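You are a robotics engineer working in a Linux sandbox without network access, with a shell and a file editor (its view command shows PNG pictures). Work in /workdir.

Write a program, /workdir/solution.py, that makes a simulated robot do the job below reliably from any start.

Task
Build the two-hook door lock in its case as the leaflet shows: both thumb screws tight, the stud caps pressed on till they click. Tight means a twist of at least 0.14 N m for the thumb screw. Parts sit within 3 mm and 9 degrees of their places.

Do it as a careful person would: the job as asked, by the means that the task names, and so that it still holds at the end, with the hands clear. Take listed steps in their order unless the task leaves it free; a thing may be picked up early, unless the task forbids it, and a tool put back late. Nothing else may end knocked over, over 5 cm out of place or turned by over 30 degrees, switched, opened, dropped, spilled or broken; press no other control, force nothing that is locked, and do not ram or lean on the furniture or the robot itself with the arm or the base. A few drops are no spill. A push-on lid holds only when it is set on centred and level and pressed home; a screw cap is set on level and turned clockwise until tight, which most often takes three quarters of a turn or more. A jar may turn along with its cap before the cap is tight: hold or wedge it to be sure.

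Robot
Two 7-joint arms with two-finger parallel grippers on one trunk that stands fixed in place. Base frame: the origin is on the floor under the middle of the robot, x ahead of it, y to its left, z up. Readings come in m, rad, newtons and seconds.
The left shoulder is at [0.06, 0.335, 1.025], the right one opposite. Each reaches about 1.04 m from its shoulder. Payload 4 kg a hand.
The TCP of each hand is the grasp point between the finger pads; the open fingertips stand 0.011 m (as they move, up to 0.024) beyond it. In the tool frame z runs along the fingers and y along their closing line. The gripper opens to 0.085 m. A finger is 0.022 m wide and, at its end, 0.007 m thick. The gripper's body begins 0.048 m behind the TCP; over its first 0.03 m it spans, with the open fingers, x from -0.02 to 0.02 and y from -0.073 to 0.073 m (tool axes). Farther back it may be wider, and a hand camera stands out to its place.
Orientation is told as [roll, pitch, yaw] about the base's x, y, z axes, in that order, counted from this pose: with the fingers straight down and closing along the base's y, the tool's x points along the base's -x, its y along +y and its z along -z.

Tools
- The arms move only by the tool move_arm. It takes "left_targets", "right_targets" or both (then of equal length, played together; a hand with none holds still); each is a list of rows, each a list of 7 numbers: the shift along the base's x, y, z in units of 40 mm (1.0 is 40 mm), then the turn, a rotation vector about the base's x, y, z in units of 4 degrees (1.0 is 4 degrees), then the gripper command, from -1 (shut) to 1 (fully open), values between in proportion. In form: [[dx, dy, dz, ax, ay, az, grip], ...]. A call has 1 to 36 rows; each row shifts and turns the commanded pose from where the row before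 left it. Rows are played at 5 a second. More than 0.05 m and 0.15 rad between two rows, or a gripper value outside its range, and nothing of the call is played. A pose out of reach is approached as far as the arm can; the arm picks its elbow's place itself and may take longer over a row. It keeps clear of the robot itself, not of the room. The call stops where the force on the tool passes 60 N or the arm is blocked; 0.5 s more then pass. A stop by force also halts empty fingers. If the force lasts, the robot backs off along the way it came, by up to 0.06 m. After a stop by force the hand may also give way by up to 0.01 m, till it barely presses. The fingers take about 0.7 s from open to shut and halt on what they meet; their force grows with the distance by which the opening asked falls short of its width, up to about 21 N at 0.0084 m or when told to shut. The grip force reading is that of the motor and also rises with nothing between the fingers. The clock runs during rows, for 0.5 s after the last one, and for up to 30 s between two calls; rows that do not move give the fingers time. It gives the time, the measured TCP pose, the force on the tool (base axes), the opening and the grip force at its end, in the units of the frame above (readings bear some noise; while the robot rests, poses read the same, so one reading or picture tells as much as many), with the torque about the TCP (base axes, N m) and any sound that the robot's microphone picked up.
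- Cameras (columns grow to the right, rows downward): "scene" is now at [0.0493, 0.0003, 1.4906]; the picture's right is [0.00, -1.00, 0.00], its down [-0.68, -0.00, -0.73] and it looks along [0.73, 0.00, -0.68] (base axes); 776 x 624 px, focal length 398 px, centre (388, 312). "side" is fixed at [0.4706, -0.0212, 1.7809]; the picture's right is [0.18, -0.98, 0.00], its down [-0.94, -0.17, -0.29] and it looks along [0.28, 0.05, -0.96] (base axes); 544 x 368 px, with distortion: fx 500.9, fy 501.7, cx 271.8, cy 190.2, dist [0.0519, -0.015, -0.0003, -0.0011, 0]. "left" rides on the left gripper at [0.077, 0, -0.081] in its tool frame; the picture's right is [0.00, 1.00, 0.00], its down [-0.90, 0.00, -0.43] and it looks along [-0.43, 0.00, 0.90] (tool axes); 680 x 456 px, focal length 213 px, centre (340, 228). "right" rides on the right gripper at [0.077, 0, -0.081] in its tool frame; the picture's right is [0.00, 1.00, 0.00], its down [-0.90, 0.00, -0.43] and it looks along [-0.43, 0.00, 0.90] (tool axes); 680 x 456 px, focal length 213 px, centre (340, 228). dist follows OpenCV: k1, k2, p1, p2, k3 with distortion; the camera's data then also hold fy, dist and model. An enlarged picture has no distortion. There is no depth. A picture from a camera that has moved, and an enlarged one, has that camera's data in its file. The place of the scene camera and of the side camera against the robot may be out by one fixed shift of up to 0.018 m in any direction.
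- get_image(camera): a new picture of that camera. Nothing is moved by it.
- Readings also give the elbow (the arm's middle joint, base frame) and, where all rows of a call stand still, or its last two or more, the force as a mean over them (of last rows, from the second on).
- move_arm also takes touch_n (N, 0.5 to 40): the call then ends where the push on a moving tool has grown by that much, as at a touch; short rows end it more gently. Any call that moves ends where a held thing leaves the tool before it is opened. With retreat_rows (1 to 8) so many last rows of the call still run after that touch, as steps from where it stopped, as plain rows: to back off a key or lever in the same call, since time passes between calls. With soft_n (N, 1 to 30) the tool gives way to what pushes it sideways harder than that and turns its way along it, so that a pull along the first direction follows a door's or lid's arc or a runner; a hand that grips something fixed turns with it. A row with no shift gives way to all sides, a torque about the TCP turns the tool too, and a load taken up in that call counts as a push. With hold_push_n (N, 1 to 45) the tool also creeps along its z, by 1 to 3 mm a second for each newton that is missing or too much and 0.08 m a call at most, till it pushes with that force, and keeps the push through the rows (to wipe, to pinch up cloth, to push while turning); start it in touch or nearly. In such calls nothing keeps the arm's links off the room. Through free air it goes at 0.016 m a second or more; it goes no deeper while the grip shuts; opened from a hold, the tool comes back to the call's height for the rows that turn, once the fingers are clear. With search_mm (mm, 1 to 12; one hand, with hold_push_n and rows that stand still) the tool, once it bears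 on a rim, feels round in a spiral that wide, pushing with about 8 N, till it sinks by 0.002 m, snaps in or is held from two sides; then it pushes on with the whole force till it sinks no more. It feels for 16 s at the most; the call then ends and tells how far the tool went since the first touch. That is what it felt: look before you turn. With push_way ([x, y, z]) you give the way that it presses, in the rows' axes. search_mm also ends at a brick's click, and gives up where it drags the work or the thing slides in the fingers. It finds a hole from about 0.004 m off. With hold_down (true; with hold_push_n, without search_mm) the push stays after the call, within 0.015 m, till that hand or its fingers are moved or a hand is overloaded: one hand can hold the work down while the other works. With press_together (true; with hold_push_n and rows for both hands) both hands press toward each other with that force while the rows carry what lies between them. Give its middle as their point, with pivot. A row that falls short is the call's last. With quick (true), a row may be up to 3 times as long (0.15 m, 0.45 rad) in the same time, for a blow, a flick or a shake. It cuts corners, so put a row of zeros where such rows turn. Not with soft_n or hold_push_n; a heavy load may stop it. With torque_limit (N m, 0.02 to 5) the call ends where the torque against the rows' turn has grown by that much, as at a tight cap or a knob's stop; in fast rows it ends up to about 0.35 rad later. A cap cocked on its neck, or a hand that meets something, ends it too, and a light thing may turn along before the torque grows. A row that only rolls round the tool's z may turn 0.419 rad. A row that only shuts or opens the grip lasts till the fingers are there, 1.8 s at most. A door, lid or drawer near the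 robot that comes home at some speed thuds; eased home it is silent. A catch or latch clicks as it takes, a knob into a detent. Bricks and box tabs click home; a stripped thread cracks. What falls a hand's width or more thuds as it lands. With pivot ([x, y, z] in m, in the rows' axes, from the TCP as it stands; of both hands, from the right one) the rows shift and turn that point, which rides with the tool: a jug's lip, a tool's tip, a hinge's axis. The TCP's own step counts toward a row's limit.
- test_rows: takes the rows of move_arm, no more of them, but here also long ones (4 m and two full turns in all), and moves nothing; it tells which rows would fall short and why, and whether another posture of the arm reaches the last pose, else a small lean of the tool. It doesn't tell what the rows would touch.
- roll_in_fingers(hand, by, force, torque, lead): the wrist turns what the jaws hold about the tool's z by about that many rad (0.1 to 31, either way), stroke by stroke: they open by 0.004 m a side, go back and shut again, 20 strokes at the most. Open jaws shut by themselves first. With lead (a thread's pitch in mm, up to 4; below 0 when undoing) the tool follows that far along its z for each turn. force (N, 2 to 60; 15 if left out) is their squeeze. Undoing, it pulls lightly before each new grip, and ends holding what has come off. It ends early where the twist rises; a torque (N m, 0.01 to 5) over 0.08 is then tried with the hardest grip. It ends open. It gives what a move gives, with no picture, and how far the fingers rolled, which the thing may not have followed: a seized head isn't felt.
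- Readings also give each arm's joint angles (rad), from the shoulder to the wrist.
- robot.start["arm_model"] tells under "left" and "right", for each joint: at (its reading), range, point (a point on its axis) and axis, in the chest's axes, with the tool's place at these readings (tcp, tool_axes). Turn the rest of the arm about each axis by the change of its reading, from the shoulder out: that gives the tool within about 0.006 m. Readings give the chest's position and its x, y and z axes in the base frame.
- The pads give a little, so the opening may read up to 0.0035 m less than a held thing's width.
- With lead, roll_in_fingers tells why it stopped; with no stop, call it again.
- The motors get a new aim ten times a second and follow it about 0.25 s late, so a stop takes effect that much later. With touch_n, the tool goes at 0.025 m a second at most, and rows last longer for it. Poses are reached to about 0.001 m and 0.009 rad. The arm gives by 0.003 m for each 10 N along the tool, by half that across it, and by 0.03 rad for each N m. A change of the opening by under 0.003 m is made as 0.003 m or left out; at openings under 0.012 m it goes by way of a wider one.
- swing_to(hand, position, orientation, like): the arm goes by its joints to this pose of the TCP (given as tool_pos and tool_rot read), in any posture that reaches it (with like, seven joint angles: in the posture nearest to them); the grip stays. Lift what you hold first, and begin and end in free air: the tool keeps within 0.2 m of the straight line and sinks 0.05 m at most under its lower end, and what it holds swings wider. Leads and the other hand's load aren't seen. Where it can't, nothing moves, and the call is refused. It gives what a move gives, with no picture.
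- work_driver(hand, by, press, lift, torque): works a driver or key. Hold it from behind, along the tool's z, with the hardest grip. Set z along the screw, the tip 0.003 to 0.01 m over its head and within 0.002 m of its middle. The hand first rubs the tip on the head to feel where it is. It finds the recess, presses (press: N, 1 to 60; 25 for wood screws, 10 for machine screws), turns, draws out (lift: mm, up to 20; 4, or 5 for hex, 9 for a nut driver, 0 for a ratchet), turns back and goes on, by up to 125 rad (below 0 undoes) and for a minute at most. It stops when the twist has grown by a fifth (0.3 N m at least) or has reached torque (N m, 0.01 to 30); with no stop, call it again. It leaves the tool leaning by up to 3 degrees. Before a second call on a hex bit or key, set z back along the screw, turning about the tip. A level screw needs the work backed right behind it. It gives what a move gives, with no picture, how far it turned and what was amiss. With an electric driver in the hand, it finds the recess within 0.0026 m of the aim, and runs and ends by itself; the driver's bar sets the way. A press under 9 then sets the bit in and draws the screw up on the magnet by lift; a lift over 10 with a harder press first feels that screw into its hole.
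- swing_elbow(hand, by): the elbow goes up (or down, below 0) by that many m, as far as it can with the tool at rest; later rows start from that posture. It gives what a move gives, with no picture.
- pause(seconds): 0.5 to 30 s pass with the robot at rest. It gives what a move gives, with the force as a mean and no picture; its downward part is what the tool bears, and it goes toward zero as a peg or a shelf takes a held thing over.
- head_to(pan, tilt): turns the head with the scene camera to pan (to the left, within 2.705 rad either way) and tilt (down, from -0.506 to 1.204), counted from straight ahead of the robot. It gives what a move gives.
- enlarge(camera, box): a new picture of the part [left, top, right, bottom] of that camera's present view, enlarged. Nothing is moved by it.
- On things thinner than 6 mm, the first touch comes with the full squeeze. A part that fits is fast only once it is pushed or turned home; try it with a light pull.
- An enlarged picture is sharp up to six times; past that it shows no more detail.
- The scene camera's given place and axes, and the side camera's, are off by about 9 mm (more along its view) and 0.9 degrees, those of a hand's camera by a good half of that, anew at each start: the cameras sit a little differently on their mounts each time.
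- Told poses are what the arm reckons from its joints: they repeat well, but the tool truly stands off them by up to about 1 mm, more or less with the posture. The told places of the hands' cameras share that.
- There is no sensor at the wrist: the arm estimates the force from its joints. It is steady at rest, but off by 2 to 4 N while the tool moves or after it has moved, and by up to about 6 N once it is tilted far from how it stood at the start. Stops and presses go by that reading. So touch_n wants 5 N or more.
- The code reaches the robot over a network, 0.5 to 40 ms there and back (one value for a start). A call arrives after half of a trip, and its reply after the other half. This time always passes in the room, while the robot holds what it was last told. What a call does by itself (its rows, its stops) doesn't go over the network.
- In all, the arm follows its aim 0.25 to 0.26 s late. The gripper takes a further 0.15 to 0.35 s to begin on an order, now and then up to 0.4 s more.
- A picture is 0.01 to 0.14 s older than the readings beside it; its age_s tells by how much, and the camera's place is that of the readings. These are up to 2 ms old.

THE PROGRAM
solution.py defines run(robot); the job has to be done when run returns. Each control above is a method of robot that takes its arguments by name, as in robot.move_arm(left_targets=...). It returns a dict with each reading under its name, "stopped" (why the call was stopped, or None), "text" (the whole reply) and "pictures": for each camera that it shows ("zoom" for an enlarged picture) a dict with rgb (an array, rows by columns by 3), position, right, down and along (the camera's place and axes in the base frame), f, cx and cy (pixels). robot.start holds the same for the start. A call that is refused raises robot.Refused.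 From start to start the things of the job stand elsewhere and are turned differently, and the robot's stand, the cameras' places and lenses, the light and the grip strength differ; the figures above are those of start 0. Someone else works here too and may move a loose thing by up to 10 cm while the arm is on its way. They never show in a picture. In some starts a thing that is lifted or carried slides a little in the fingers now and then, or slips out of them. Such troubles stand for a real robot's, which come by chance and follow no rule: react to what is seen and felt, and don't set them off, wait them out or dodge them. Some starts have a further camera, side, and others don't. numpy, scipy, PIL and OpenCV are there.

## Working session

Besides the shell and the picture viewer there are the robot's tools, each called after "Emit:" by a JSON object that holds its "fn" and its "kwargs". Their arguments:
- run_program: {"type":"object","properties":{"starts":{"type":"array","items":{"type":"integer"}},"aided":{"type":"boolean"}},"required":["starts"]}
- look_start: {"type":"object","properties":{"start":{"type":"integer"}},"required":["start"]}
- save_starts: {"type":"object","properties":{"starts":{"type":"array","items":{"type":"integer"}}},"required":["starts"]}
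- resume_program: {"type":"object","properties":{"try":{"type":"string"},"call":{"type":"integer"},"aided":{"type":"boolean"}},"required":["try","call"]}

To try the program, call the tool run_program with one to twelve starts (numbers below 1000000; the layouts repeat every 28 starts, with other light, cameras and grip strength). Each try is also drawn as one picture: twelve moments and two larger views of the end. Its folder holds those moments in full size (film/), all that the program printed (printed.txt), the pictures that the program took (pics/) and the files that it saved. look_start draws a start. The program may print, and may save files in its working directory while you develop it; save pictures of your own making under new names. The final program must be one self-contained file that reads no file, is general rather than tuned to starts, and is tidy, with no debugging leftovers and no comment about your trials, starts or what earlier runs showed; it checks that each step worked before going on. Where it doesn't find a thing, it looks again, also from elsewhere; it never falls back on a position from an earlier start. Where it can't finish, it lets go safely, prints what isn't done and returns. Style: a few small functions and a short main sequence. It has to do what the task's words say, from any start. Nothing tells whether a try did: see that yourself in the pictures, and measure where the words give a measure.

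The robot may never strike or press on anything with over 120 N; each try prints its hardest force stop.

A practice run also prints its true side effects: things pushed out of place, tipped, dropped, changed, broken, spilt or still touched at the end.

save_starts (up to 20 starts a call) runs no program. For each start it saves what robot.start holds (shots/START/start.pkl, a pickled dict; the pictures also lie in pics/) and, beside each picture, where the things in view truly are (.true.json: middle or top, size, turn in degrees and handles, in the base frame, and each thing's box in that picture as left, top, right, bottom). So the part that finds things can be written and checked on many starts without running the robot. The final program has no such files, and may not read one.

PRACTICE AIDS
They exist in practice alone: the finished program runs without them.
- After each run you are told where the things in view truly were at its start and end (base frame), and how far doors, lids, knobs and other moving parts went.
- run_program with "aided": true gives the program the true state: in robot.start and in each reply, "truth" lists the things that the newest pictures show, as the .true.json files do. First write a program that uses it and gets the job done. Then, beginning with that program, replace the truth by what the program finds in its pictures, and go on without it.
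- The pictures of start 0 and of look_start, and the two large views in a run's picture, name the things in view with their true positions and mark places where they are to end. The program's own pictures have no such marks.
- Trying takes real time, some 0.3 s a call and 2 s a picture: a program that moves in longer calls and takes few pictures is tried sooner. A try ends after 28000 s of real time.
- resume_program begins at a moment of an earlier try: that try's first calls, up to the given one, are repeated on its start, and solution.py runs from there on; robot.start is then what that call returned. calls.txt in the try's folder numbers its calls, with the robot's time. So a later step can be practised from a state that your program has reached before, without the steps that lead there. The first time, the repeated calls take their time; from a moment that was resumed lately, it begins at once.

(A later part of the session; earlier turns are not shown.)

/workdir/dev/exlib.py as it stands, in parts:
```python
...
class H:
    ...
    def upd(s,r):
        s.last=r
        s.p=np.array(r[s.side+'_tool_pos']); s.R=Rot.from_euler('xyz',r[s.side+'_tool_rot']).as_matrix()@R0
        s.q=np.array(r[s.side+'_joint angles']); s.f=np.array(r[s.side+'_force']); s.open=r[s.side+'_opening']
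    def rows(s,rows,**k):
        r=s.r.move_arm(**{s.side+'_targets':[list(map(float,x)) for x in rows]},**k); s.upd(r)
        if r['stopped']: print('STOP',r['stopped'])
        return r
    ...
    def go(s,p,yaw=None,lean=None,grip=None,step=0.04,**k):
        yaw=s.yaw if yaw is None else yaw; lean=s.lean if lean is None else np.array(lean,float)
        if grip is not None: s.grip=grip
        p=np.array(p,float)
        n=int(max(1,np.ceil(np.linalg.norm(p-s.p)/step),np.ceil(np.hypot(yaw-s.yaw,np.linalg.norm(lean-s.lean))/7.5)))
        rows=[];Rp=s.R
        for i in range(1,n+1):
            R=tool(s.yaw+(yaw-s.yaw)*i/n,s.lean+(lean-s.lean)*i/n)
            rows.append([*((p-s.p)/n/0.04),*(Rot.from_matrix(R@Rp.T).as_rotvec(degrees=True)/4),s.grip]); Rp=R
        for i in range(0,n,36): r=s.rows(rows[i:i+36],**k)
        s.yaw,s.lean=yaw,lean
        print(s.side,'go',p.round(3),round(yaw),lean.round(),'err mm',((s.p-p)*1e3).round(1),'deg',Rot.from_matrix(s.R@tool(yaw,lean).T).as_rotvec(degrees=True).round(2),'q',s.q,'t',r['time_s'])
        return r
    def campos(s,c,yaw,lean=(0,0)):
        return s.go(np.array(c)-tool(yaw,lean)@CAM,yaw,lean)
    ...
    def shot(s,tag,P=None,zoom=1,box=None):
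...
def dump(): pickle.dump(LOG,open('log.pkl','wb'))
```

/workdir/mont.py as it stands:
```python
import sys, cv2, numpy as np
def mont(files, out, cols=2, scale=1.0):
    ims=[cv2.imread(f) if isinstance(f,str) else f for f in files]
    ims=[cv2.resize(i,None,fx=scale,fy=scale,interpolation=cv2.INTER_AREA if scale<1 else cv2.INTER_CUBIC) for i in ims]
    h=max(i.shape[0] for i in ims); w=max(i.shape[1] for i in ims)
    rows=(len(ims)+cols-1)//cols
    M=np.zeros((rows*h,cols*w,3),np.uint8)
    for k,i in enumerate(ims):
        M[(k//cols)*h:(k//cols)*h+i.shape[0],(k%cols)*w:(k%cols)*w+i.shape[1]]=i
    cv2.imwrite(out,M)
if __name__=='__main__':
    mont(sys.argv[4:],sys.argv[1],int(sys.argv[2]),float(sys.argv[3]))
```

Emit:
{"fn": "run_program", "kwargs": {"starts": [0,1,2,3]}}

```text
start 0: the program ran to its end; ended at 55 s after 80 calls; force stops 0; side effects: none; picture: runs/006_start0/film.png
truly, at the start (base frame, m): lock case middle [0.752, 0.008, 0.754], turned -94.0 degrees; lock hook middle [0.619, 0.213, 0.748], turned -76.0 degrees; guide block middle [0.598, 0.067, 0.748], turned 54.0 degrees; lock hook middle [0.707, 0.395, 0.748], turned 4.0 degrees; guide block middle [0.683, 0.174, 0.748], turned -177.0 degrees; drive hub middle [0.541, 0.234, 0.748], turned 137.0 degrees; strike plunger middle [0.586, 0.359, 0.745], turned 170.0 degrees; detent block middle [0.564, 0.411, 0.747], turned -107.0 degrees; drive bar middle [0.743, 0.239, 0.753], turned -90.0 degrees; faceplate middle [0.612, -0.102, 0.749], turned -92.0 degrees; lock cover middle [0.825, 0.248, 0.764], turned 90.0 degrees; square spindle middle [0.835, -0.305, 0.765], turned -90.0 degrees; backplate middle [0.767, -0.224, 0.744], turned -104.0 degrees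; key cylinder middle [0.604, -0.307, 0.751], turned 158.0 degrees; thumb lever middle [0.705, -0.384, 0.748], turned 175.0 degrees; pull handle middle [0.679, -0.191, 0.761], turned 105.0 degrees
truly, at the end (base frame, m): lock case middle [0.752, 0.008, 0.754], turned -94.0 degrees; lock hook middle [0.619, 0.213, 0.748], turned -76.0 degrees; guide block middle [0.598, 0.067, 0.748], turned 54.0 degrees; lock hook middle [0.707, 0.395, 0.748], turned 4.0 degrees; guide block middle [0.683, 0.174, 0.748], turned -177.0 degrees; drive hub middle [0.541, 0.234, 0.748], turned 137.0 degrees; strike plunger middle [0.586, 0.359, 0.745], turned 170.0 degrees; detent block middle [0.564, 0.411, 0.747], turned -107.0 degrees; drive bar middle [0.743, 0.239, 0.753], turned -90.0 degrees; faceplate middle [0.612, -0.102, 0.749], turned -92.0 degrees; lock cover middle [0.825, 0.248, 0.764], turned 90.0 degrees; square spindle middle [0.835, -0.305, 0.765], turned -90.0 degrees; backplate middle [0.767, -0.224, 0.744], turned -104.0 degrees; key cylinder middle [0.604, -0.307, 0.751], turned 158.0 degrees; thumb lever middle [0.705, -0.384, 0.748], turned 175.0 degrees; pull handle middle [0.679, -0.191, 0.761], turned 105.0 degrees
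 0.994] 90 [20.  0.] err mm [ 0.1  0.5 -0.3] deg [-0.17  0.29 -0.22] q [-0.38   0.693 -0.375  1.131  0.222  1.016  1.616] t 8.9
left go [0.718 0.197 0.994] 90 [20.  0.] err mm [ 0.4  0.4 -0.2] deg [0.4  0.12 0.18] q [ 0.099  0.695 -0.284  1.11   0.333  1.04   1.155] t 11.6
left go [0.5  0.36 1.  ] 90 [0. 0.] err mm [-0.2 -0.5  1.1] deg [-0.17 -0.69  0.01] q [-0.33   0.374 -0.363  1.573  0.136  1.21   1.513] t 14.3
right go [ 0.718 -0.437  0.994] -90 [20.  0.] err mm [-0.1 -0.7 -0.6] deg [-0.17 -0.11  0.39] q [-0.386  0.689 -0.384  1.143  0.236  1.     1.611] t 16.2
right go [ 0.718 -0.197  0.994] -90 [20.  0.] err mm [ 1.3 -0.5 -0.2] deg [-0.29 -0.17 -0.41] q [ 0.094  0.695 -0.291  1.115  0.34   1.035  1.148] t 19.0
right go [ 0.5  -0.36  1.  ] -90 [0. 0.] err mm [0.3 0.4 0.2] deg [ 0.17  0.46 -0.01] q [-0.33   0.391 -0.372  1.552  0.143  1.234  1.506] t 22.6
right go [ 0.6  -0.1   0.88] -90 [0. 0.] err mm [ 0.3  0.  -0.4] deg [-0.   -0.17 -0.01] q [ 0.239  0.824 -0.33   1.194  0.264  1.161  0.997] t 24.8
0.25 [-0.8  -0.2   1.1  -0.   -0.11 -0.  ]
0.5 [-0.7 -0.3  1.   0.   0.   0. ]
0.75 [ 0.2  -0.3   1.1  -0.    0.46  0.52]
1.0 [ 0.2  -0.2   0.9   0.46  0.46  0.52]
1.25 [0.4  0.7  1.3  0.46 0.46 0.52]
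1.5 [0.4  0.3  1.3  0.46 0.46 0.52]
1.75 [0.3  1.2  2.3  0.46 0.46 0.52]
2.0 [0.8  1.2  2.5  0.51 0.86 0.92]
2.25 [1.5  1.1  2.5  0.97 0.87 1.04]
2.5 [1.5  1.2  2.3  0.97 0.98 1.04]
2.75 [1.5  1.2  2.4  0.97 0.87 1.04]
3.0 [1.6  2.5  2.6  0.97 0.87 1.04]
3.25 [1.5  2.2  3.2  0.95 1.5  1.51]
3.5 [1.7  2.3  3.3  0.95 1.5  1.51]
3.75 [2.7  2.3  3.3  1.47 1.39 1.51]
4.0 [2.6  2.3  3.3  1.47 1.39 1.51]
4.25 [2.4  3.4  4.4  1.47 1.39 1.51]
4.5 [2.8  3.3  4.4  1.57 1.92 1.98]
4.75 [2.5  3.3  4.3  1.46 1.92 2.03]
5.0 [3.1  3.7  4.4  1.92 1.87 2.04]
5.25 [3.2  3.6  4.6  1.92 1.87 2.04]
5.5 [3.2  3.6  4.6  1.92 1.87 2.04]
5.75 [4.1  3.9  4.7  2.01 2.51 2.46]
6.0 [4.4  3.7  4.9  2.47 2.4  2.46]
6.25 [4.   4.8  5.6  2.53 2.46 2.46]
6.5 [4.   4.2  5.5  2.53 2.46 2.46]
6.75 [4.9  4.8  5.4  2.41 2.52 2.58]
7.0 [5.1  5.5  5.9  2.5  2.93 2.99]
7.25 [4.9  5.5  6.5  3.02 2.94 3.  ]
7.5 [4.9  5.5  6.5  3.02 2.94 3.  ]
7.75 [4.9  5.5  6.4  3.02 2.94 3.  ]
8.0 [5.   5.5  6.5  3.02 2.94 3.  ]
8.25 [5.9  6.1  6.8  2.99 3.47 3.48]
8.5 [6.   6.1  6.9  2.99 3.47 3.48]
8.75 [6.1  6.8  6.9  3.45 3.37 3.54]
9.0 [6.   6.8  8.1  3.45 3.37 3.54]
9.25 [6.4  6.8  8.2  3.45 3.37 3.54]
9.5 [7.3  6.6  8.3  3.54 3.84 3.96]
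9.75 [7.2  7.6  8.5  3.54 3.84 3.96]
10.0 [7.1  7.6  8.3  4.05 3.92 3.98]

start 1: the program ran to its end; ended at 48 s after 54 calls; force stops 0; side effects: none; picture: runs/006_start1/film.png
truly, at the start (base frame, m): lock case middle [0.689, -0.089, 0.754], turned -86.0 degrees; lock hook middle [0.532, 0.236, 0.748], turned 54.0 degrees; guide block middle [0.808, 0.047, 0.748], turned 85.0 degrees; lock hook middle [0.645, 0.084, 0.748], turned 36.0 degrees; guide block middle [0.6, 0.009, 0.748], turned -9.0 degrees; drive hub middle [0.721, 0.093, 0.748], turned -179.0 degrees; strike plunger middle [0.673, 0.375, 0.745], turned 137.0 degrees; detent block middle [0.646, 0.204, 0.747], turned 115.0 degrees; drive bar middle [0.707, 0.23, 0.753], turned -88.0 degrees; faceplate middle [0.524, -0.097, 0.749], turned -99.0 degrees; lock cover middle [0.784, 0.232, 0.764], turned -88.0 degrees; square spindle middle [0.785, -0.355, 0.765], turned -90.0 degrees; backplate middle [0.754, -0.459, 0.744], turned -1.0 degrees; key cylinder middle [0.779, -0.034, 0.751], turned 39.0 degrees; thumb lever middle [0.552, -0.352, 0.748], turned 51.0 degrees; pull handle middle [0.644, -0.321, 0.761], turned -84.0 degrees
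truly, at the end (base frame, m): lock case middle [0.689, -0.089, 0.754], turned -86.0 degrees; lock hook middle [0.532, 0.236, 0.748], turned 54.0 degrees; guide block middle [0.808, 0.047, 0.748], turned 85.0 degrees; lock hook middle [0.645, 0.084, 0.748], turned 36.0 degrees; guide block middle [0.6, 0.009, 0.748], turned -9.0 degrees; drive hub middle [0.721, 0.093, 0.748], turned -179.0 degrees; strike plunger middle [0.673, 0.375, 0.745], turned 137.0 degrees; detent block middle [0.646, 0.204, 0.747], turned 115.0 degrees; drive bar middle [0.707, 0.23, 0.753], turned -88.0 degrees; faceplate middle [0.524, -0.097, 0.749], turned -99.0 degrees; lock cover middle [0.784, 0.232, 0.764], turned -88.0 degrees; square spindle middle [0.785, -0.355, 0.765], turned -90.0 degrees; backplate middle [0.754, -0.459, 0.744], turned -1.0 degrees; key cylinder middle [0.779, -0.034, 0.751], turned 39.0 degrees; thumb lever middle [0.552, -0.352, 0.748], turned 51.0 degrees; pull handle middle [0.644, -0.321, 0.761], turned -84.0 degrees
home [0.4995 0.3608 1.0001] [-0.351  0.384 -0.394  1.567  0.152  1.218  1.504] 3.6 None
home [ 0.5005 -0.36    1.    ] [-0.367  0.393 -0.422  1.557  0.162  1.227  1.489] 7.1 None
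left go [0.718 0.437 0.994] 90 [20.  0.] err mm [ 1.4 -0.6 -0.2] deg [-0.    0.23  0.07] q [-0.368  0.691 -0.358  1.131  0.215  1.011  1.613] t 9.0
left go [0.718 0.197 0.994] 90 [20.  0.] err mm [-0.1 -0.4  0.1] deg [0.06 0.06 0.3 ] q [ 0.103  0.691 -0.274  1.114  0.319  1.038  1.161] t 11.9
left go [0.5  0.36 1.  ] 90 [0. 0.] err mm [ 0.9 -1.4  0.1] deg [-0.   -0.11 -0.1 ] q [-0.311  0.38  -0.347  1.562  0.136  1.22   1.513] t 15.5
right go [ 0.718 -0.437  0.994] -90 [20.  0.] err mm [-0.6 -0.   0.2] deg [-0.17  0.12  0.22] q [-0.382  0.689 -0.382  1.141  0.239  1.007  1.604] t 17.4
right go [ 0.718 -0.197  0.994] -90 [20.  0.] err mm [ 0.1 -0.  -0.1] deg [-0.11  0.   -0.3 ] q [ 0.091  0.693 -0.298  1.115  0.337  1.037  1.15 ] t 20.4
right go [ 0.5  -0.36  1.  ] -90 [0. 0.] err mm [-0.5 -0.1  0.1] deg [ 0.11 -0.29 -0.01] q [-0.335  0.379 -0.374  1.569  0.143  1.215  1.508] t 23.4
right go [ 0.6  -0.1   0.88] -90 [0. 0.] err mm [1.6 0.6 0.9] deg [-0.4   0.4  -0.18] q [ 0.246  0.834 -0.328  1.168  0.265  1.189  0.993] t 25.6
0.25 [ 0.4  -0.4   1.    0.29  0.11 -0.06]
0.5 [ 0.9   0.1   0.9   0.4   0.23 -0.06]
0.75 [ 0.8  -0.1   1.4   0.46  0.11  0.17]
1.0 [0.8  0.   1.2  0.46 0.12 0.46]
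1.25 [1.4  0.5  1.9  0.92 0.4  0.4 ]
1.5 [1.6  0.8  1.3  0.57 0.69 0.46]
1.75 [1.7  0.6  1.8  0.8  0.64 0.86]
2.0 [2.1  0.9  1.7  0.97 0.52 0.86]
2.25 [2.   1.5  2.4  0.8  0.92 0.69]
2.5 [2.7  1.7  2.4  1.08 0.75 1.15]
2.75 [2.4  1.8  2.8  1.19 1.04 1.09]
3.0 [2.6  2.2  2.4  1.25 1.22 1.27]
3.25 [2.8  1.7  3.   1.25 1.33 1.21]
3.5 [3.6  2.4  3.3  1.48 1.22 1.5 ]

start 2: the program ran to its end; ended at 55 s after 54 calls; force stops 0; side effects: none; picture: runs/006_start2/film.png
truly, at the start (base frame, m): lock case middle [0.7, -0.15, 0.754], turned -90.0 degrees; lock hook middle [0.631, 0.229, 0.748], turned -171.0 degrees; guide block middle [0.638, -0.017, 0.748], turned -42.0 degrees; lock hook middle [0.629, 0.071, 0.748], turned -172.0 degrees; guide block middle [0.633, -0.227, 0.748], turned 59.0 degrees; drive hub middle [0.607, -0.143, 0.748], turned 50.0 degrees; strike plunger middle [0.542, 0.061, 0.745], turned -99.0 degrees; detent block middle [0.6, -0.09, 0.747], turned 154.0 degrees; drive bar middle [0.698, 0.105, 0.753], turned -101.0 degrees; faceplate middle [0.536, -0.126, 0.749], turned -91.0 degrees; lock cover middle [0.753, 0.201, 0.761], turned -88.0 degrees; square spindle middle [0.785, -0.455, 0.765], turned -90.0 degrees; backplate middle [0.723, -0.393, 0.744], turned -86.0 degrees; key cylinder middle [0.827, -0.531, 0.751], turned -129.0 degrees; thumb lever middle [0.547, -0.327, 0.748], turned 70.0 degrees; pull handle middle [0.594, -0.399, 0.761], turned -85.0 degrees
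truly, at the end (base frame, m): lock case middle [0.7, -0.15, 0.754], turned -90.0 degrees; lock hook middle [0.631, 0.229, 0.748], turned -171.0 degrees; guide block middle [0.638, -0.017, 0.748], turned -42.0 degrees; lock hook middle [0.629, 0.071, 0.748], turned -172.0 degrees; guide block middle [0.633, -0.227, 0.748], turned 59.0 degrees; drive hub middle [0.607, -0.143, 0.748], turned 50.0 degrees; strike plunger middle [0.542, 0.061, 0.745], turned -99.0 degrees; detent block middle [0.6, -0.09, 0.747], turned 154.0 degrees; drive bar middle [0.698, 0.105, 0.753], turned -101.0 degrees; faceplate middle [0.536, -0.126, 0.749], turned -91.0 degrees; lock cover middle [0.753, 0.201, 0.761], turned -88.0 degrees; square spindle middle [0.785, -0.455, 0.765], turned -90.0 degrees; backplate middle [0.723, -0.393, 0.744], turned -86.0 degrees; key cylinder middle [0.827, -0.531, 0.751], turned -129.0 degrees; thumb lever middle [0.547, -0.327, 0.748], turned 70.0 degrees; pull handle middle [0.594, -0.399, 0.761], turned -85.0 degrees
home [0.4998 0.3601 0.9998] [-0.351  0.391 -0.405  1.559  0.161  1.229  1.492] 3.0 None
home [ 0.4998 -0.3599  1.0005] [-0.339  0.382 -0.382  1.566  0.15   1.22   1.496] 15.5 None
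left go [0.718 0.437 0.994] 90 [20.  0.] err mm [0.8 0.3 0.1] deg [-0.29  0.   -0.1 ] q [-0.38   0.691 -0.372  1.134  0.216  1.009  1.616] t 17.2
left go [0.718 0.197 0.994] 90 [20.  0.] err mm [0.6 1.3 0. ] deg [ 0.29 -0.22  0.18] q [ 0.098  0.691 -0.281  1.119  0.33   1.031  1.157] t 20.0
left go [0.5  0.36 1.  ] 90 [0. 0.] err mm [-0.4  0.2  0.5] deg [-0.   -0.06 -0.22] q [-0.321  0.38  -0.356  1.564  0.138  1.222  1.515] t 22.9
right go [ 0.718 -0.437  0.994] -90 [20.  0.] err mm [ 0.2 -0.2  0. ] deg [-0.    0.52  0.22] q [-0.365  0.691 -0.351  1.127  0.208  1.019  1.625] t 24.7
right go [ 0.718 -0.197  0.994] -90 [20.  0.] err mm [-0.3  0.4 -0.2] deg [-0.   0.   0.1] q [ 0.103  0.688 -0.271  1.121  0.311  1.03   1.171] t 27.6
right go [ 0.5  -0.36  1.  ] -90 [0. 0.] err mm [ 0.6  0.  -0.6] deg [ 0.  -0.4  0.1] q [-0.309  0.377 -0.339  1.569  0.133  1.211  1.52 ] t 30.6
right go [ 0.6  -0.1   0.88] -90 [0. 0.] err mm [0.3 0.1 0.5] deg [-0.23  0.57 -0.13] q [ 0.253  0.831 -0.305  1.173  0.241  1.185  1.011] t 32.7
0.25 [0.6 0.5 0.6 0.  0.  0. ]
0.5 [0.7 0.4 0.5 0.  0.  0. ]
0.75 [0.6 0.7 1.1 0.  0.  0. ]
1.0 [1.  1.2 1.3 0.  0.  0. ]
1.25 [0.9 1.4 1.  0.  0.  0. ]
1.5 [1.4 1.4 1.5 0.  0.  0. ]
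1.75 [1.5 1.  1.9 0.  0.  0. ]
2.0 [2.  2.1 2.1 0.  0.  0. ]
2.25 [1.7 1.9 2.6 0.  0.  0. ]
2.5 [2.3 2.1 2.3 0.  0.  0. ]
2.75 [3.  1.8 2.4 0.  0.  0. ]
3.0 [2.5 1.9 2.9 0.  0.  0. ]
3.25 [2.6 2.9 3.  0.  0.  0. ]
3.5 [3.4 3.3 3.1 0.  0.  0. ]

start 3: the program ran to its end; ended at 51 s after 68 calls; force stops 0; side effects: none; picture: runs/006_start3/film.png
truly, at the start (base frame, m): lock case middle [0.718, 0.086, 0.754], turned -83.0 degrees; lock hook middle [0.617, -0.013, 0.748], turned 6.0 degrees; guide block middle [0.563, 0.454, 0.748], turned -103.0 degrees; lock hook middle [0.598, 0.379, 0.748], turned 93.0 degrees; guide block middle [0.609, 0.216, 0.748], turned 11.0 degrees; drive hub middle [0.798, 0.183, 0.748], turned -37.0 degrees; strike plunger middle [0.636, 0.169, 0.745], turned 57.0 degrees; detent block middle [0.523, 0.253, 0.747], turned -108.0 degrees; drive bar middle [0.692, 0.329, 0.753], turned -86.0 degrees; faceplate middle [0.527, 0.062, 0.749], turned -94.0 degrees; lock cover middle [0.84, 0.362, 0.762], turned -32.0 degrees; square spindle middle [0.785, -0.255, 0.765], turned -90.0 degrees; backplate middle [0.693, -0.172, 0.744], turned 79.0 degrees; key cylinder middle [0.578, -0.242, 0.751], turned -153.0 degrees; thumb lever middle [0.608, -0.299, 0.748], turned 78.0 degrees; pull handle middle [0.764, -0.373, 0.761], turned -91.0 degrees
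truly, at the end (base frame, m): lock case middle [0.718, 0.086, 0.754], turned -83.0 degrees; lock hook middle [0.617, -0.013, 0.748], turned 6.0 degrees; guide block middle [0.563, 0.454, 0.748], turned -103.0 degrees; lock hook middle [0.598, 0.379, 0.748], turned 93.0 degrees; guide block middle [0.609, 0.216, 0.748], turned 11.0 degrees; drive hub middle [0.798, 0.183, 0.748], turned -37.0 degrees; strike plunger middle [0.636, 0.169, 0.745], turned 57.0 degrees; detent block middle [0.523, 0.253, 0.747], turned -108.0 degrees; drive bar middle [0.692, 0.329, 0.753], turned -86.0 degrees; faceplate middle [0.527, 0.062, 0.749], turned -94.0 degrees; lock cover middle [0.84, 0.362, 0.762], turned -32.0 degrees; square spindle middle [0.785, -0.255, 0.765], turned -90.0 degrees; backplate middle [0.693, -0.172, 0.744], turned 79.0 degrees; key cylinder middle [0.578, -0.242, 0.751], turned -153.0 degrees; thumb lever middle [0.608, -0.299, 0.748], turned 78.0 degrees; pull handle middle [0.764, -0.373, 0.761], turned -91.0 degrees
home [0.5002 0.3597 1.0003] [-0.344  0.387 -0.393  1.559  0.154  1.227  1.497] 3.9 None
home [ 0.5001 -0.3601  1.0004] [-0.363  0.391 -0.419  1.559  0.164  1.227  1.491] 7.7 None
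left go [0.718 0.437 0.994] 90 [20.  0.] err mm [ 0.5  0.6 -0.5] deg [ 0.17 -0.11 -0.22] q [-0.372  0.686 -0.358  1.141  0.216  1.     1.62 ] t 9.5
left go [0.718 0.197 0.994] 90 [20.  0.] err mm [-0.3  0.  -0.2] deg [-0.17 -0.11  0.47] q [ 0.099  0.688 -0.274  1.121  0.316  1.028  1.157] t 12.3
left go [0.5  0.36 1.  ] 90 [0. 0.] err mm [0.  0.3 0.6] deg [-0.   -0.11 -0.39] q [-0.316  0.379 -0.347  1.562  0.134  1.222  1.524] t 15.1
right go [ 0.718 -0.437  0.994] -90 [20.  0.] err mm [ 0.6 -0.  -0.8] deg [-0.11  0.35 -0.01] q [-0.379  0.695 -0.379  1.133  0.234  1.012  1.604] t 17.0
right go [ 0.718 -0.197  0.994] -90 [20.  0.] err mm [-0.  -0.  -0.9] deg [-0.23 -0.23 -0.18] q [ 0.093  0.691 -0.293  1.122  0.337  1.03   1.148] t 19.5
right go [ 0.5  -0.36  1.  ] -90 [0. 0.] err mm [-0.4 -0.3  0.2] deg [0.11 0.11 0.16] q [-0.332  0.384 -0.372  1.56   0.143  1.225  1.511] t 22.4
right go [ 0.6  -0.1   0.88] -90 [0. 0.] err mm [ 0.8 -0.2 -0.6] deg [-0.17  0.29 -0.41] q [ 0.243  0.831 -0.326  1.18   0.26   1.176  0.993] t 24.5
0.25 [0. 0. 0. 0. 0. 0.]
0.5 [ 0.  -0.1 -0.1  0.   0.   0. ]
0.75 [0.  0.9 1.  0.  0.  0. ]
1.0 [1.4 1.  1.2 0.  0.  0. ]
1.25 [1.2 1.  1.1 0.  0.  0. ]
1.5 [1.3 1.  1.1 0.  0.  0. ]
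1.75 [1.3 1.  1.1 0.  0.  0. ]
2.0 [1.  2.  1.4 0.  0.  0. ]
2.25 [1.6 2.1 1.4 0.  0.  0. ]
2.5 [1.6 2.1 1.5 0.  0.  0. ]
2.75 [1.6 2.1 1.5 0.  0.  0. ]
3.0 [2.3 2.2 2.2 0.  0.  0. ]
3.25 [2.2 2.2 2.2 0.  0.  0. ]
3.5 [2.2 3.2 2.4 0.  0.  0. ]
3.25 [2.2 3.1 2.3 0.  0.  0. ]
3.0 [2.2 2.9 2.3 0.  0.  0. ]
2.75 [2.4 2.1 2.4 0.  0.  0. ]
2.5 [ 1.4   2.1   1.9  -0.11  0.   -0.  ]
2.25 [1.6 2.1 2.  0.  0.  0. ]
2.0 [1.6 2.1 2.  0.  0.  0. ]
1.75 [1.5 1.8 1.5 0.  0.  0. ]
1.5 [1.5 1.8 1.5 0.  0.  0. ]
1.25 [ 0.5   0.6   0.4  -0.11  0.   -0.  ]
1.0 [0.6 0.8 0.4 0.  0.  0. ]
0.75 [ 0.6   0.7   0.3  -0.11  0.   -0.  ]
0.5 [0.6 0.7 0.4 0.  0.  0. ]
0.25 [0.6 0.7 0.3 0.  0.  0. ]
0.0 [-0.3  0.5 -0.3  0.   0.   0. ]
```

```bash
cd /workdir
python -c "
from mont import mont
import pickle
ims=[]
for k in (1,2):
    L=pickle.load(open(f'runs/006_start{k}/log.pkl','rb'))
    ims+=[l['pic']['rgb'][:,:,::-1] for l in L if l['tag']=='survey']
mont(ims,'tmp/a.png',2,1.3)
"
```

```text
(no output)
```

View /workdir/tmp/a.png

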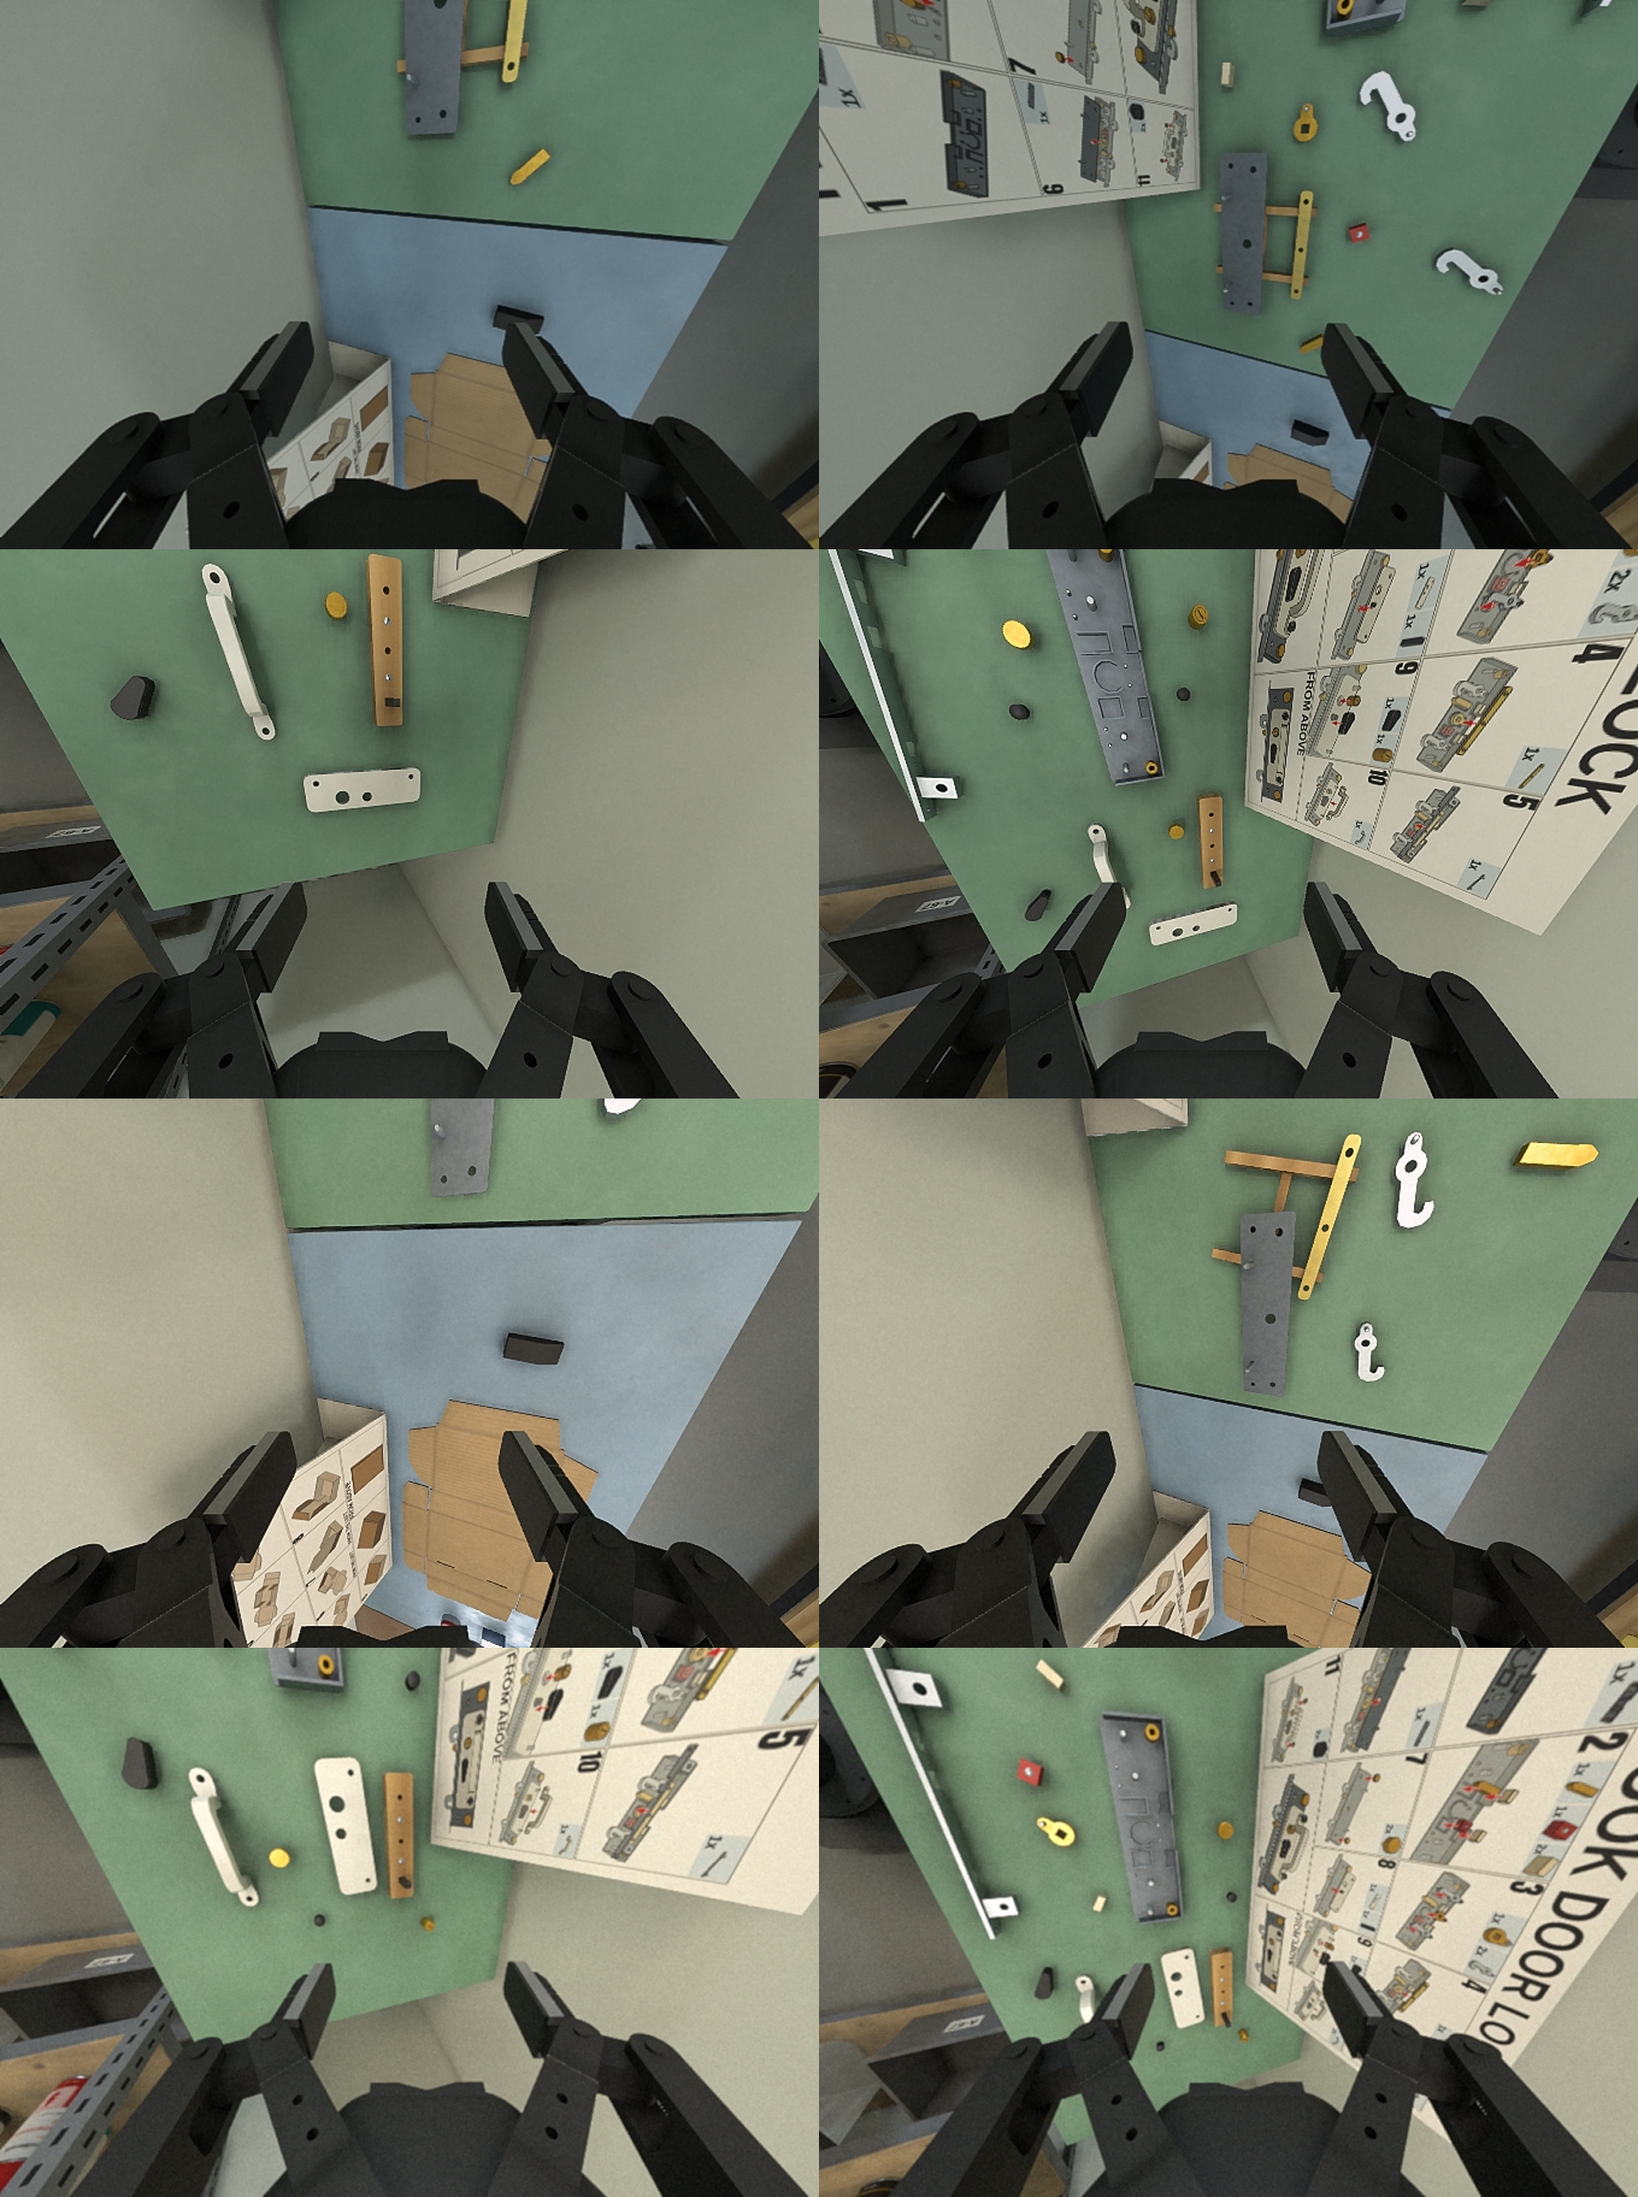

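```bash
cd /workdir && python -c "
import pickle,numpy as np
from scipy.spatial.transform import Rotation as Rot
np.set_printoptions(suppress=True,linewidth=200)
N=np.array([[0,-.90259,-.43051],[1,0,0],[0,-.43051,.90259]])
for s in range(14):
    d=pickle.load(open(f'shots/{s}/start.pkl','rb'))
    for h in ('left','right'):
        p=d['pictures'][h]; R=Rot.from_euler('xyz',d[h+'_tool_rot']).as_matrix()@np.diag([-1,1,-1.])
        C=np.array([p['right'],p['down'],p['along']]).T
        print(s,h[0],(R.T@(np.array(p['position'])-d[h+'_tool_pos'])*1e3).round(1),Rot.from_matrix(R.T@C@N.T).as_rotvec(degrees=True).round(2),p['f'],p['cx'],p['cy'],p['rgb'].shape,[k for k in p if k not in 'rgb position right down along f cx cy age_s'.split()])
print(d['text'][:3000])
"

```

```text
0 l [ 77.2  -0.8 -81.6] [-0.02  0.01 -0.06] 213.1 340.0 228.0 (456, 680, 3) []
0 r [ 77.5   0.7 -81.3] [ 0.02  0.02 -0.04] 213.1 340.0 228.0 (456, 680, 3) []
1 l [ 76.9   0.4 -81.9] [0.03 0.06 0.04] 213.1 340.0 228.0 (456, 680, 3) []
1 r [ 76.3  -0.7 -81.4] [0.01 0.04 0.05] 213.1 340.0 228.0 (456, 680, 3) []
2 l [ 76.3   0.2 -81.9] [-0.08 -0.04  0.04] 213.1 340.0 228.0 (456, 680, 3) []
2 r [ 77.2  -0.6 -81.3] [-0.05 -0.03  0.  ] 213.1 340.0 228.0 (456, 680, 3) []
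3 l [ 77.1   0.2 -81.9] [-0.01  0.06 -0.06] 213.1 340.0 228.0 (456, 680, 3) []
3 r [ 76.3  -0.2 -81.4] [ 0.07  0.01 -0.02] 213.1 340.0 228.0 (456, 680, 3) []
4 l [ 76.1   0.2 -82.3] [ 0.01  0.01 -0.15] 213.1 340.0 228.0 (456, 680, 3) []
4 r [ 77.7  -1.  -81.6] [-0.01 -0.01 -0.14] 213.1 340.0 228.0 (456, 680, 3) []
5 l [ 76.3   0.5 -82. ] [-0.02 -0.01 -0.03] 213.1 340.0 228.0 (456, 680, 3) []
5 r [ 77.2  -0.8 -81.4] [-0.03  0.01  0.01] 213.1 340.0 228.0 (456, 680, 3) []
6 l [ 77.4  -0.7 -82.1] [-0.01 -0.09  0.06] 213.1 340.0 228.0 (456, 680, 3) []
6 r [ 77.1   0.7 -81.4] [ 0.06 -0.01  0.03] 213.1 340.0 228.0 (456, 680, 3) []
7 l [ 76.7  -0.5 -81.9] [-0.06 -0.07 -0.02] 213.1 340.0 228.0 (456, 680, 3) []
7 r [ 77.6   0.1 -81.6] [ 0.01 -0.03 -0.01] 213.1 340.0 228.0 (456, 680, 3) []
8 l [ 76.3   0.3 -82. ] [ 0.03  0.03 -0.07] 213.1 340.0 228.0 (456, 680, 3) []
8 r [ 77.5  -0.8 -81.9] [ 0.    0.08 -0.1 ] 213.1 340.0 228.0 (456, 680, 3) []
9 l [ 77.3   0.5 -81.9] [0.05 0.04 0.14] 213.1 340.0 228.0 (456, 680, 3) []
9 r [ 76.3  -0.1 -81.7] [0.05 0.02 0.07] 213.1 340.0 228.0 (456, 680, 3) []
10 l [ 76.6  -0.7 -81.9] [ 0.02 -0.04 -0.07] 213.1 340.0 228.0 (456, 680, 3) []
10 r [ 77.7   0.4 -81.4] [-0.01 -0.08 -0.01] 213.1 340.0 228.0 (456, 680, 3) []
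11 l [ 76.1  -0.1 -82.1] [-0.02  0.01  0.02] 213.1 340.0 228.0 (456, 680, 3) []
11 r [ 77.6  -0.5 -81.4] [ 0.02 -0.03 -0.03] 213.1 340.0 228.0 (456, 680, 3) []
12 l [ 76.5   0.  -81.9] [0.02 0.07 0.02] 213.1 340.0 228.0 (456, 680, 3) []
12 r [ 77.1  -0.6 -81.3] [0.02 0.11 0.05] 213.1 340.0 228.0 (456, 680, 3) []
13 l [ 76.2   0.  -82.2] [ 0.02 -0.03 -0.08] 213.1 340.0 228.0 (456, 680, 3) []
13 r [ 74.1  -0.7 -74.9] [ 0.02 -0.04 -0.05] 213.1 340.0 228.0 (456, 680, 3) []
time_s: 0.0
left_tool_pos: [0.4977, 0.2175, 1.0571]
left_tool_rot: [0.0, 0.0, -0.002]
left_force: [0.0, 0.0, 0.0]
left_moment: [0.0, 0.0, 0.0]
left_opening: 0.0851
left_grasp_force: 0.0
left_joint angles: [-0.41, 0.59, -1.176, 1.374, 0.539, 1.525, 2.419]
left_elbow: [0.2661, 0.43, 1.3781]
right_tool_pos: [0.5121, -0.1824, 1.0426]
right_tool_rot: [0.0, 0.0, 0.0]
right_force: [0.0, 0.0, 0.0]
right_moment: [0.0, 0.0, 0.0]
right_opening: 0.0851
right_grasp_force: 0.0
right_joint angles: [-0.155, 0.522, -0.798, 1.332, 0.368, 1.436, 2.52]
right_elbow: [0.2617, -0.3691, 1.3921]
chest position: [0.0, 0.0001, 1.0248]
chest axes: [[1.0, 0.0, 0.0], [0.0, 1.0, 0.0], [0.0, 0.0, 1.0]]
head pan, tilt: [-0.084, 0.838]
```

```bash
cd /workdir
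cat > dev/ex5.py <<'EOF'
def run(robot):
    L,R=H(robot,'left'),H(robot,'right')
    Z=[0,0,0,0,0,0,1]
    for h in (L,R):
        s=h.sgn
        r=robot.swing_to(hand=h.side,position=[.5,.4*s,1.0],orientation=[0,0,s*np.pi],like=[-.35,.39,-.4,1.56,.16,1.22,0.]); h.upd(r); h.yaw=180*s
    for h in (L,R):
        s=h.sgn
        h.go([.65,.3*s,.92],270*s); h.rows([Z]*2); h.shot('cal_full')
        for box in ([140,240,310,354],[370,240,540,354],[255,342,425,456]): h.shot('cal',box=box)
        for y in (.11,.37):
            h.campos([.68,y*s,1.10],180*s,(15,0)); h.rows([Z]*2)
            for v in (0,171):
                for u in (85,340): h.shot('tile',box=[u,v,u+255,v+171])
        h.go([.5,.4*s,1.0],180*s,(0,0))
    print(sorted(robot.enlarge(camera='left',box=[0,0,340,228]).keys())[:4])
    dump()
EOF
sed -i "s/^        print(s.side,'go'/        if VERB: print(s.side,'go'/; s/^LOG=\[\]/LOG=[]; VERB=False/" dev/exlib.py
cat dev/exlib.py dev/ex5.py > solution.py; (for i in $(seq 1 40); do free -m | sed -n 2p; sleep 5; done > tmp/mem.txt &) 
```

```text
(no output)
```

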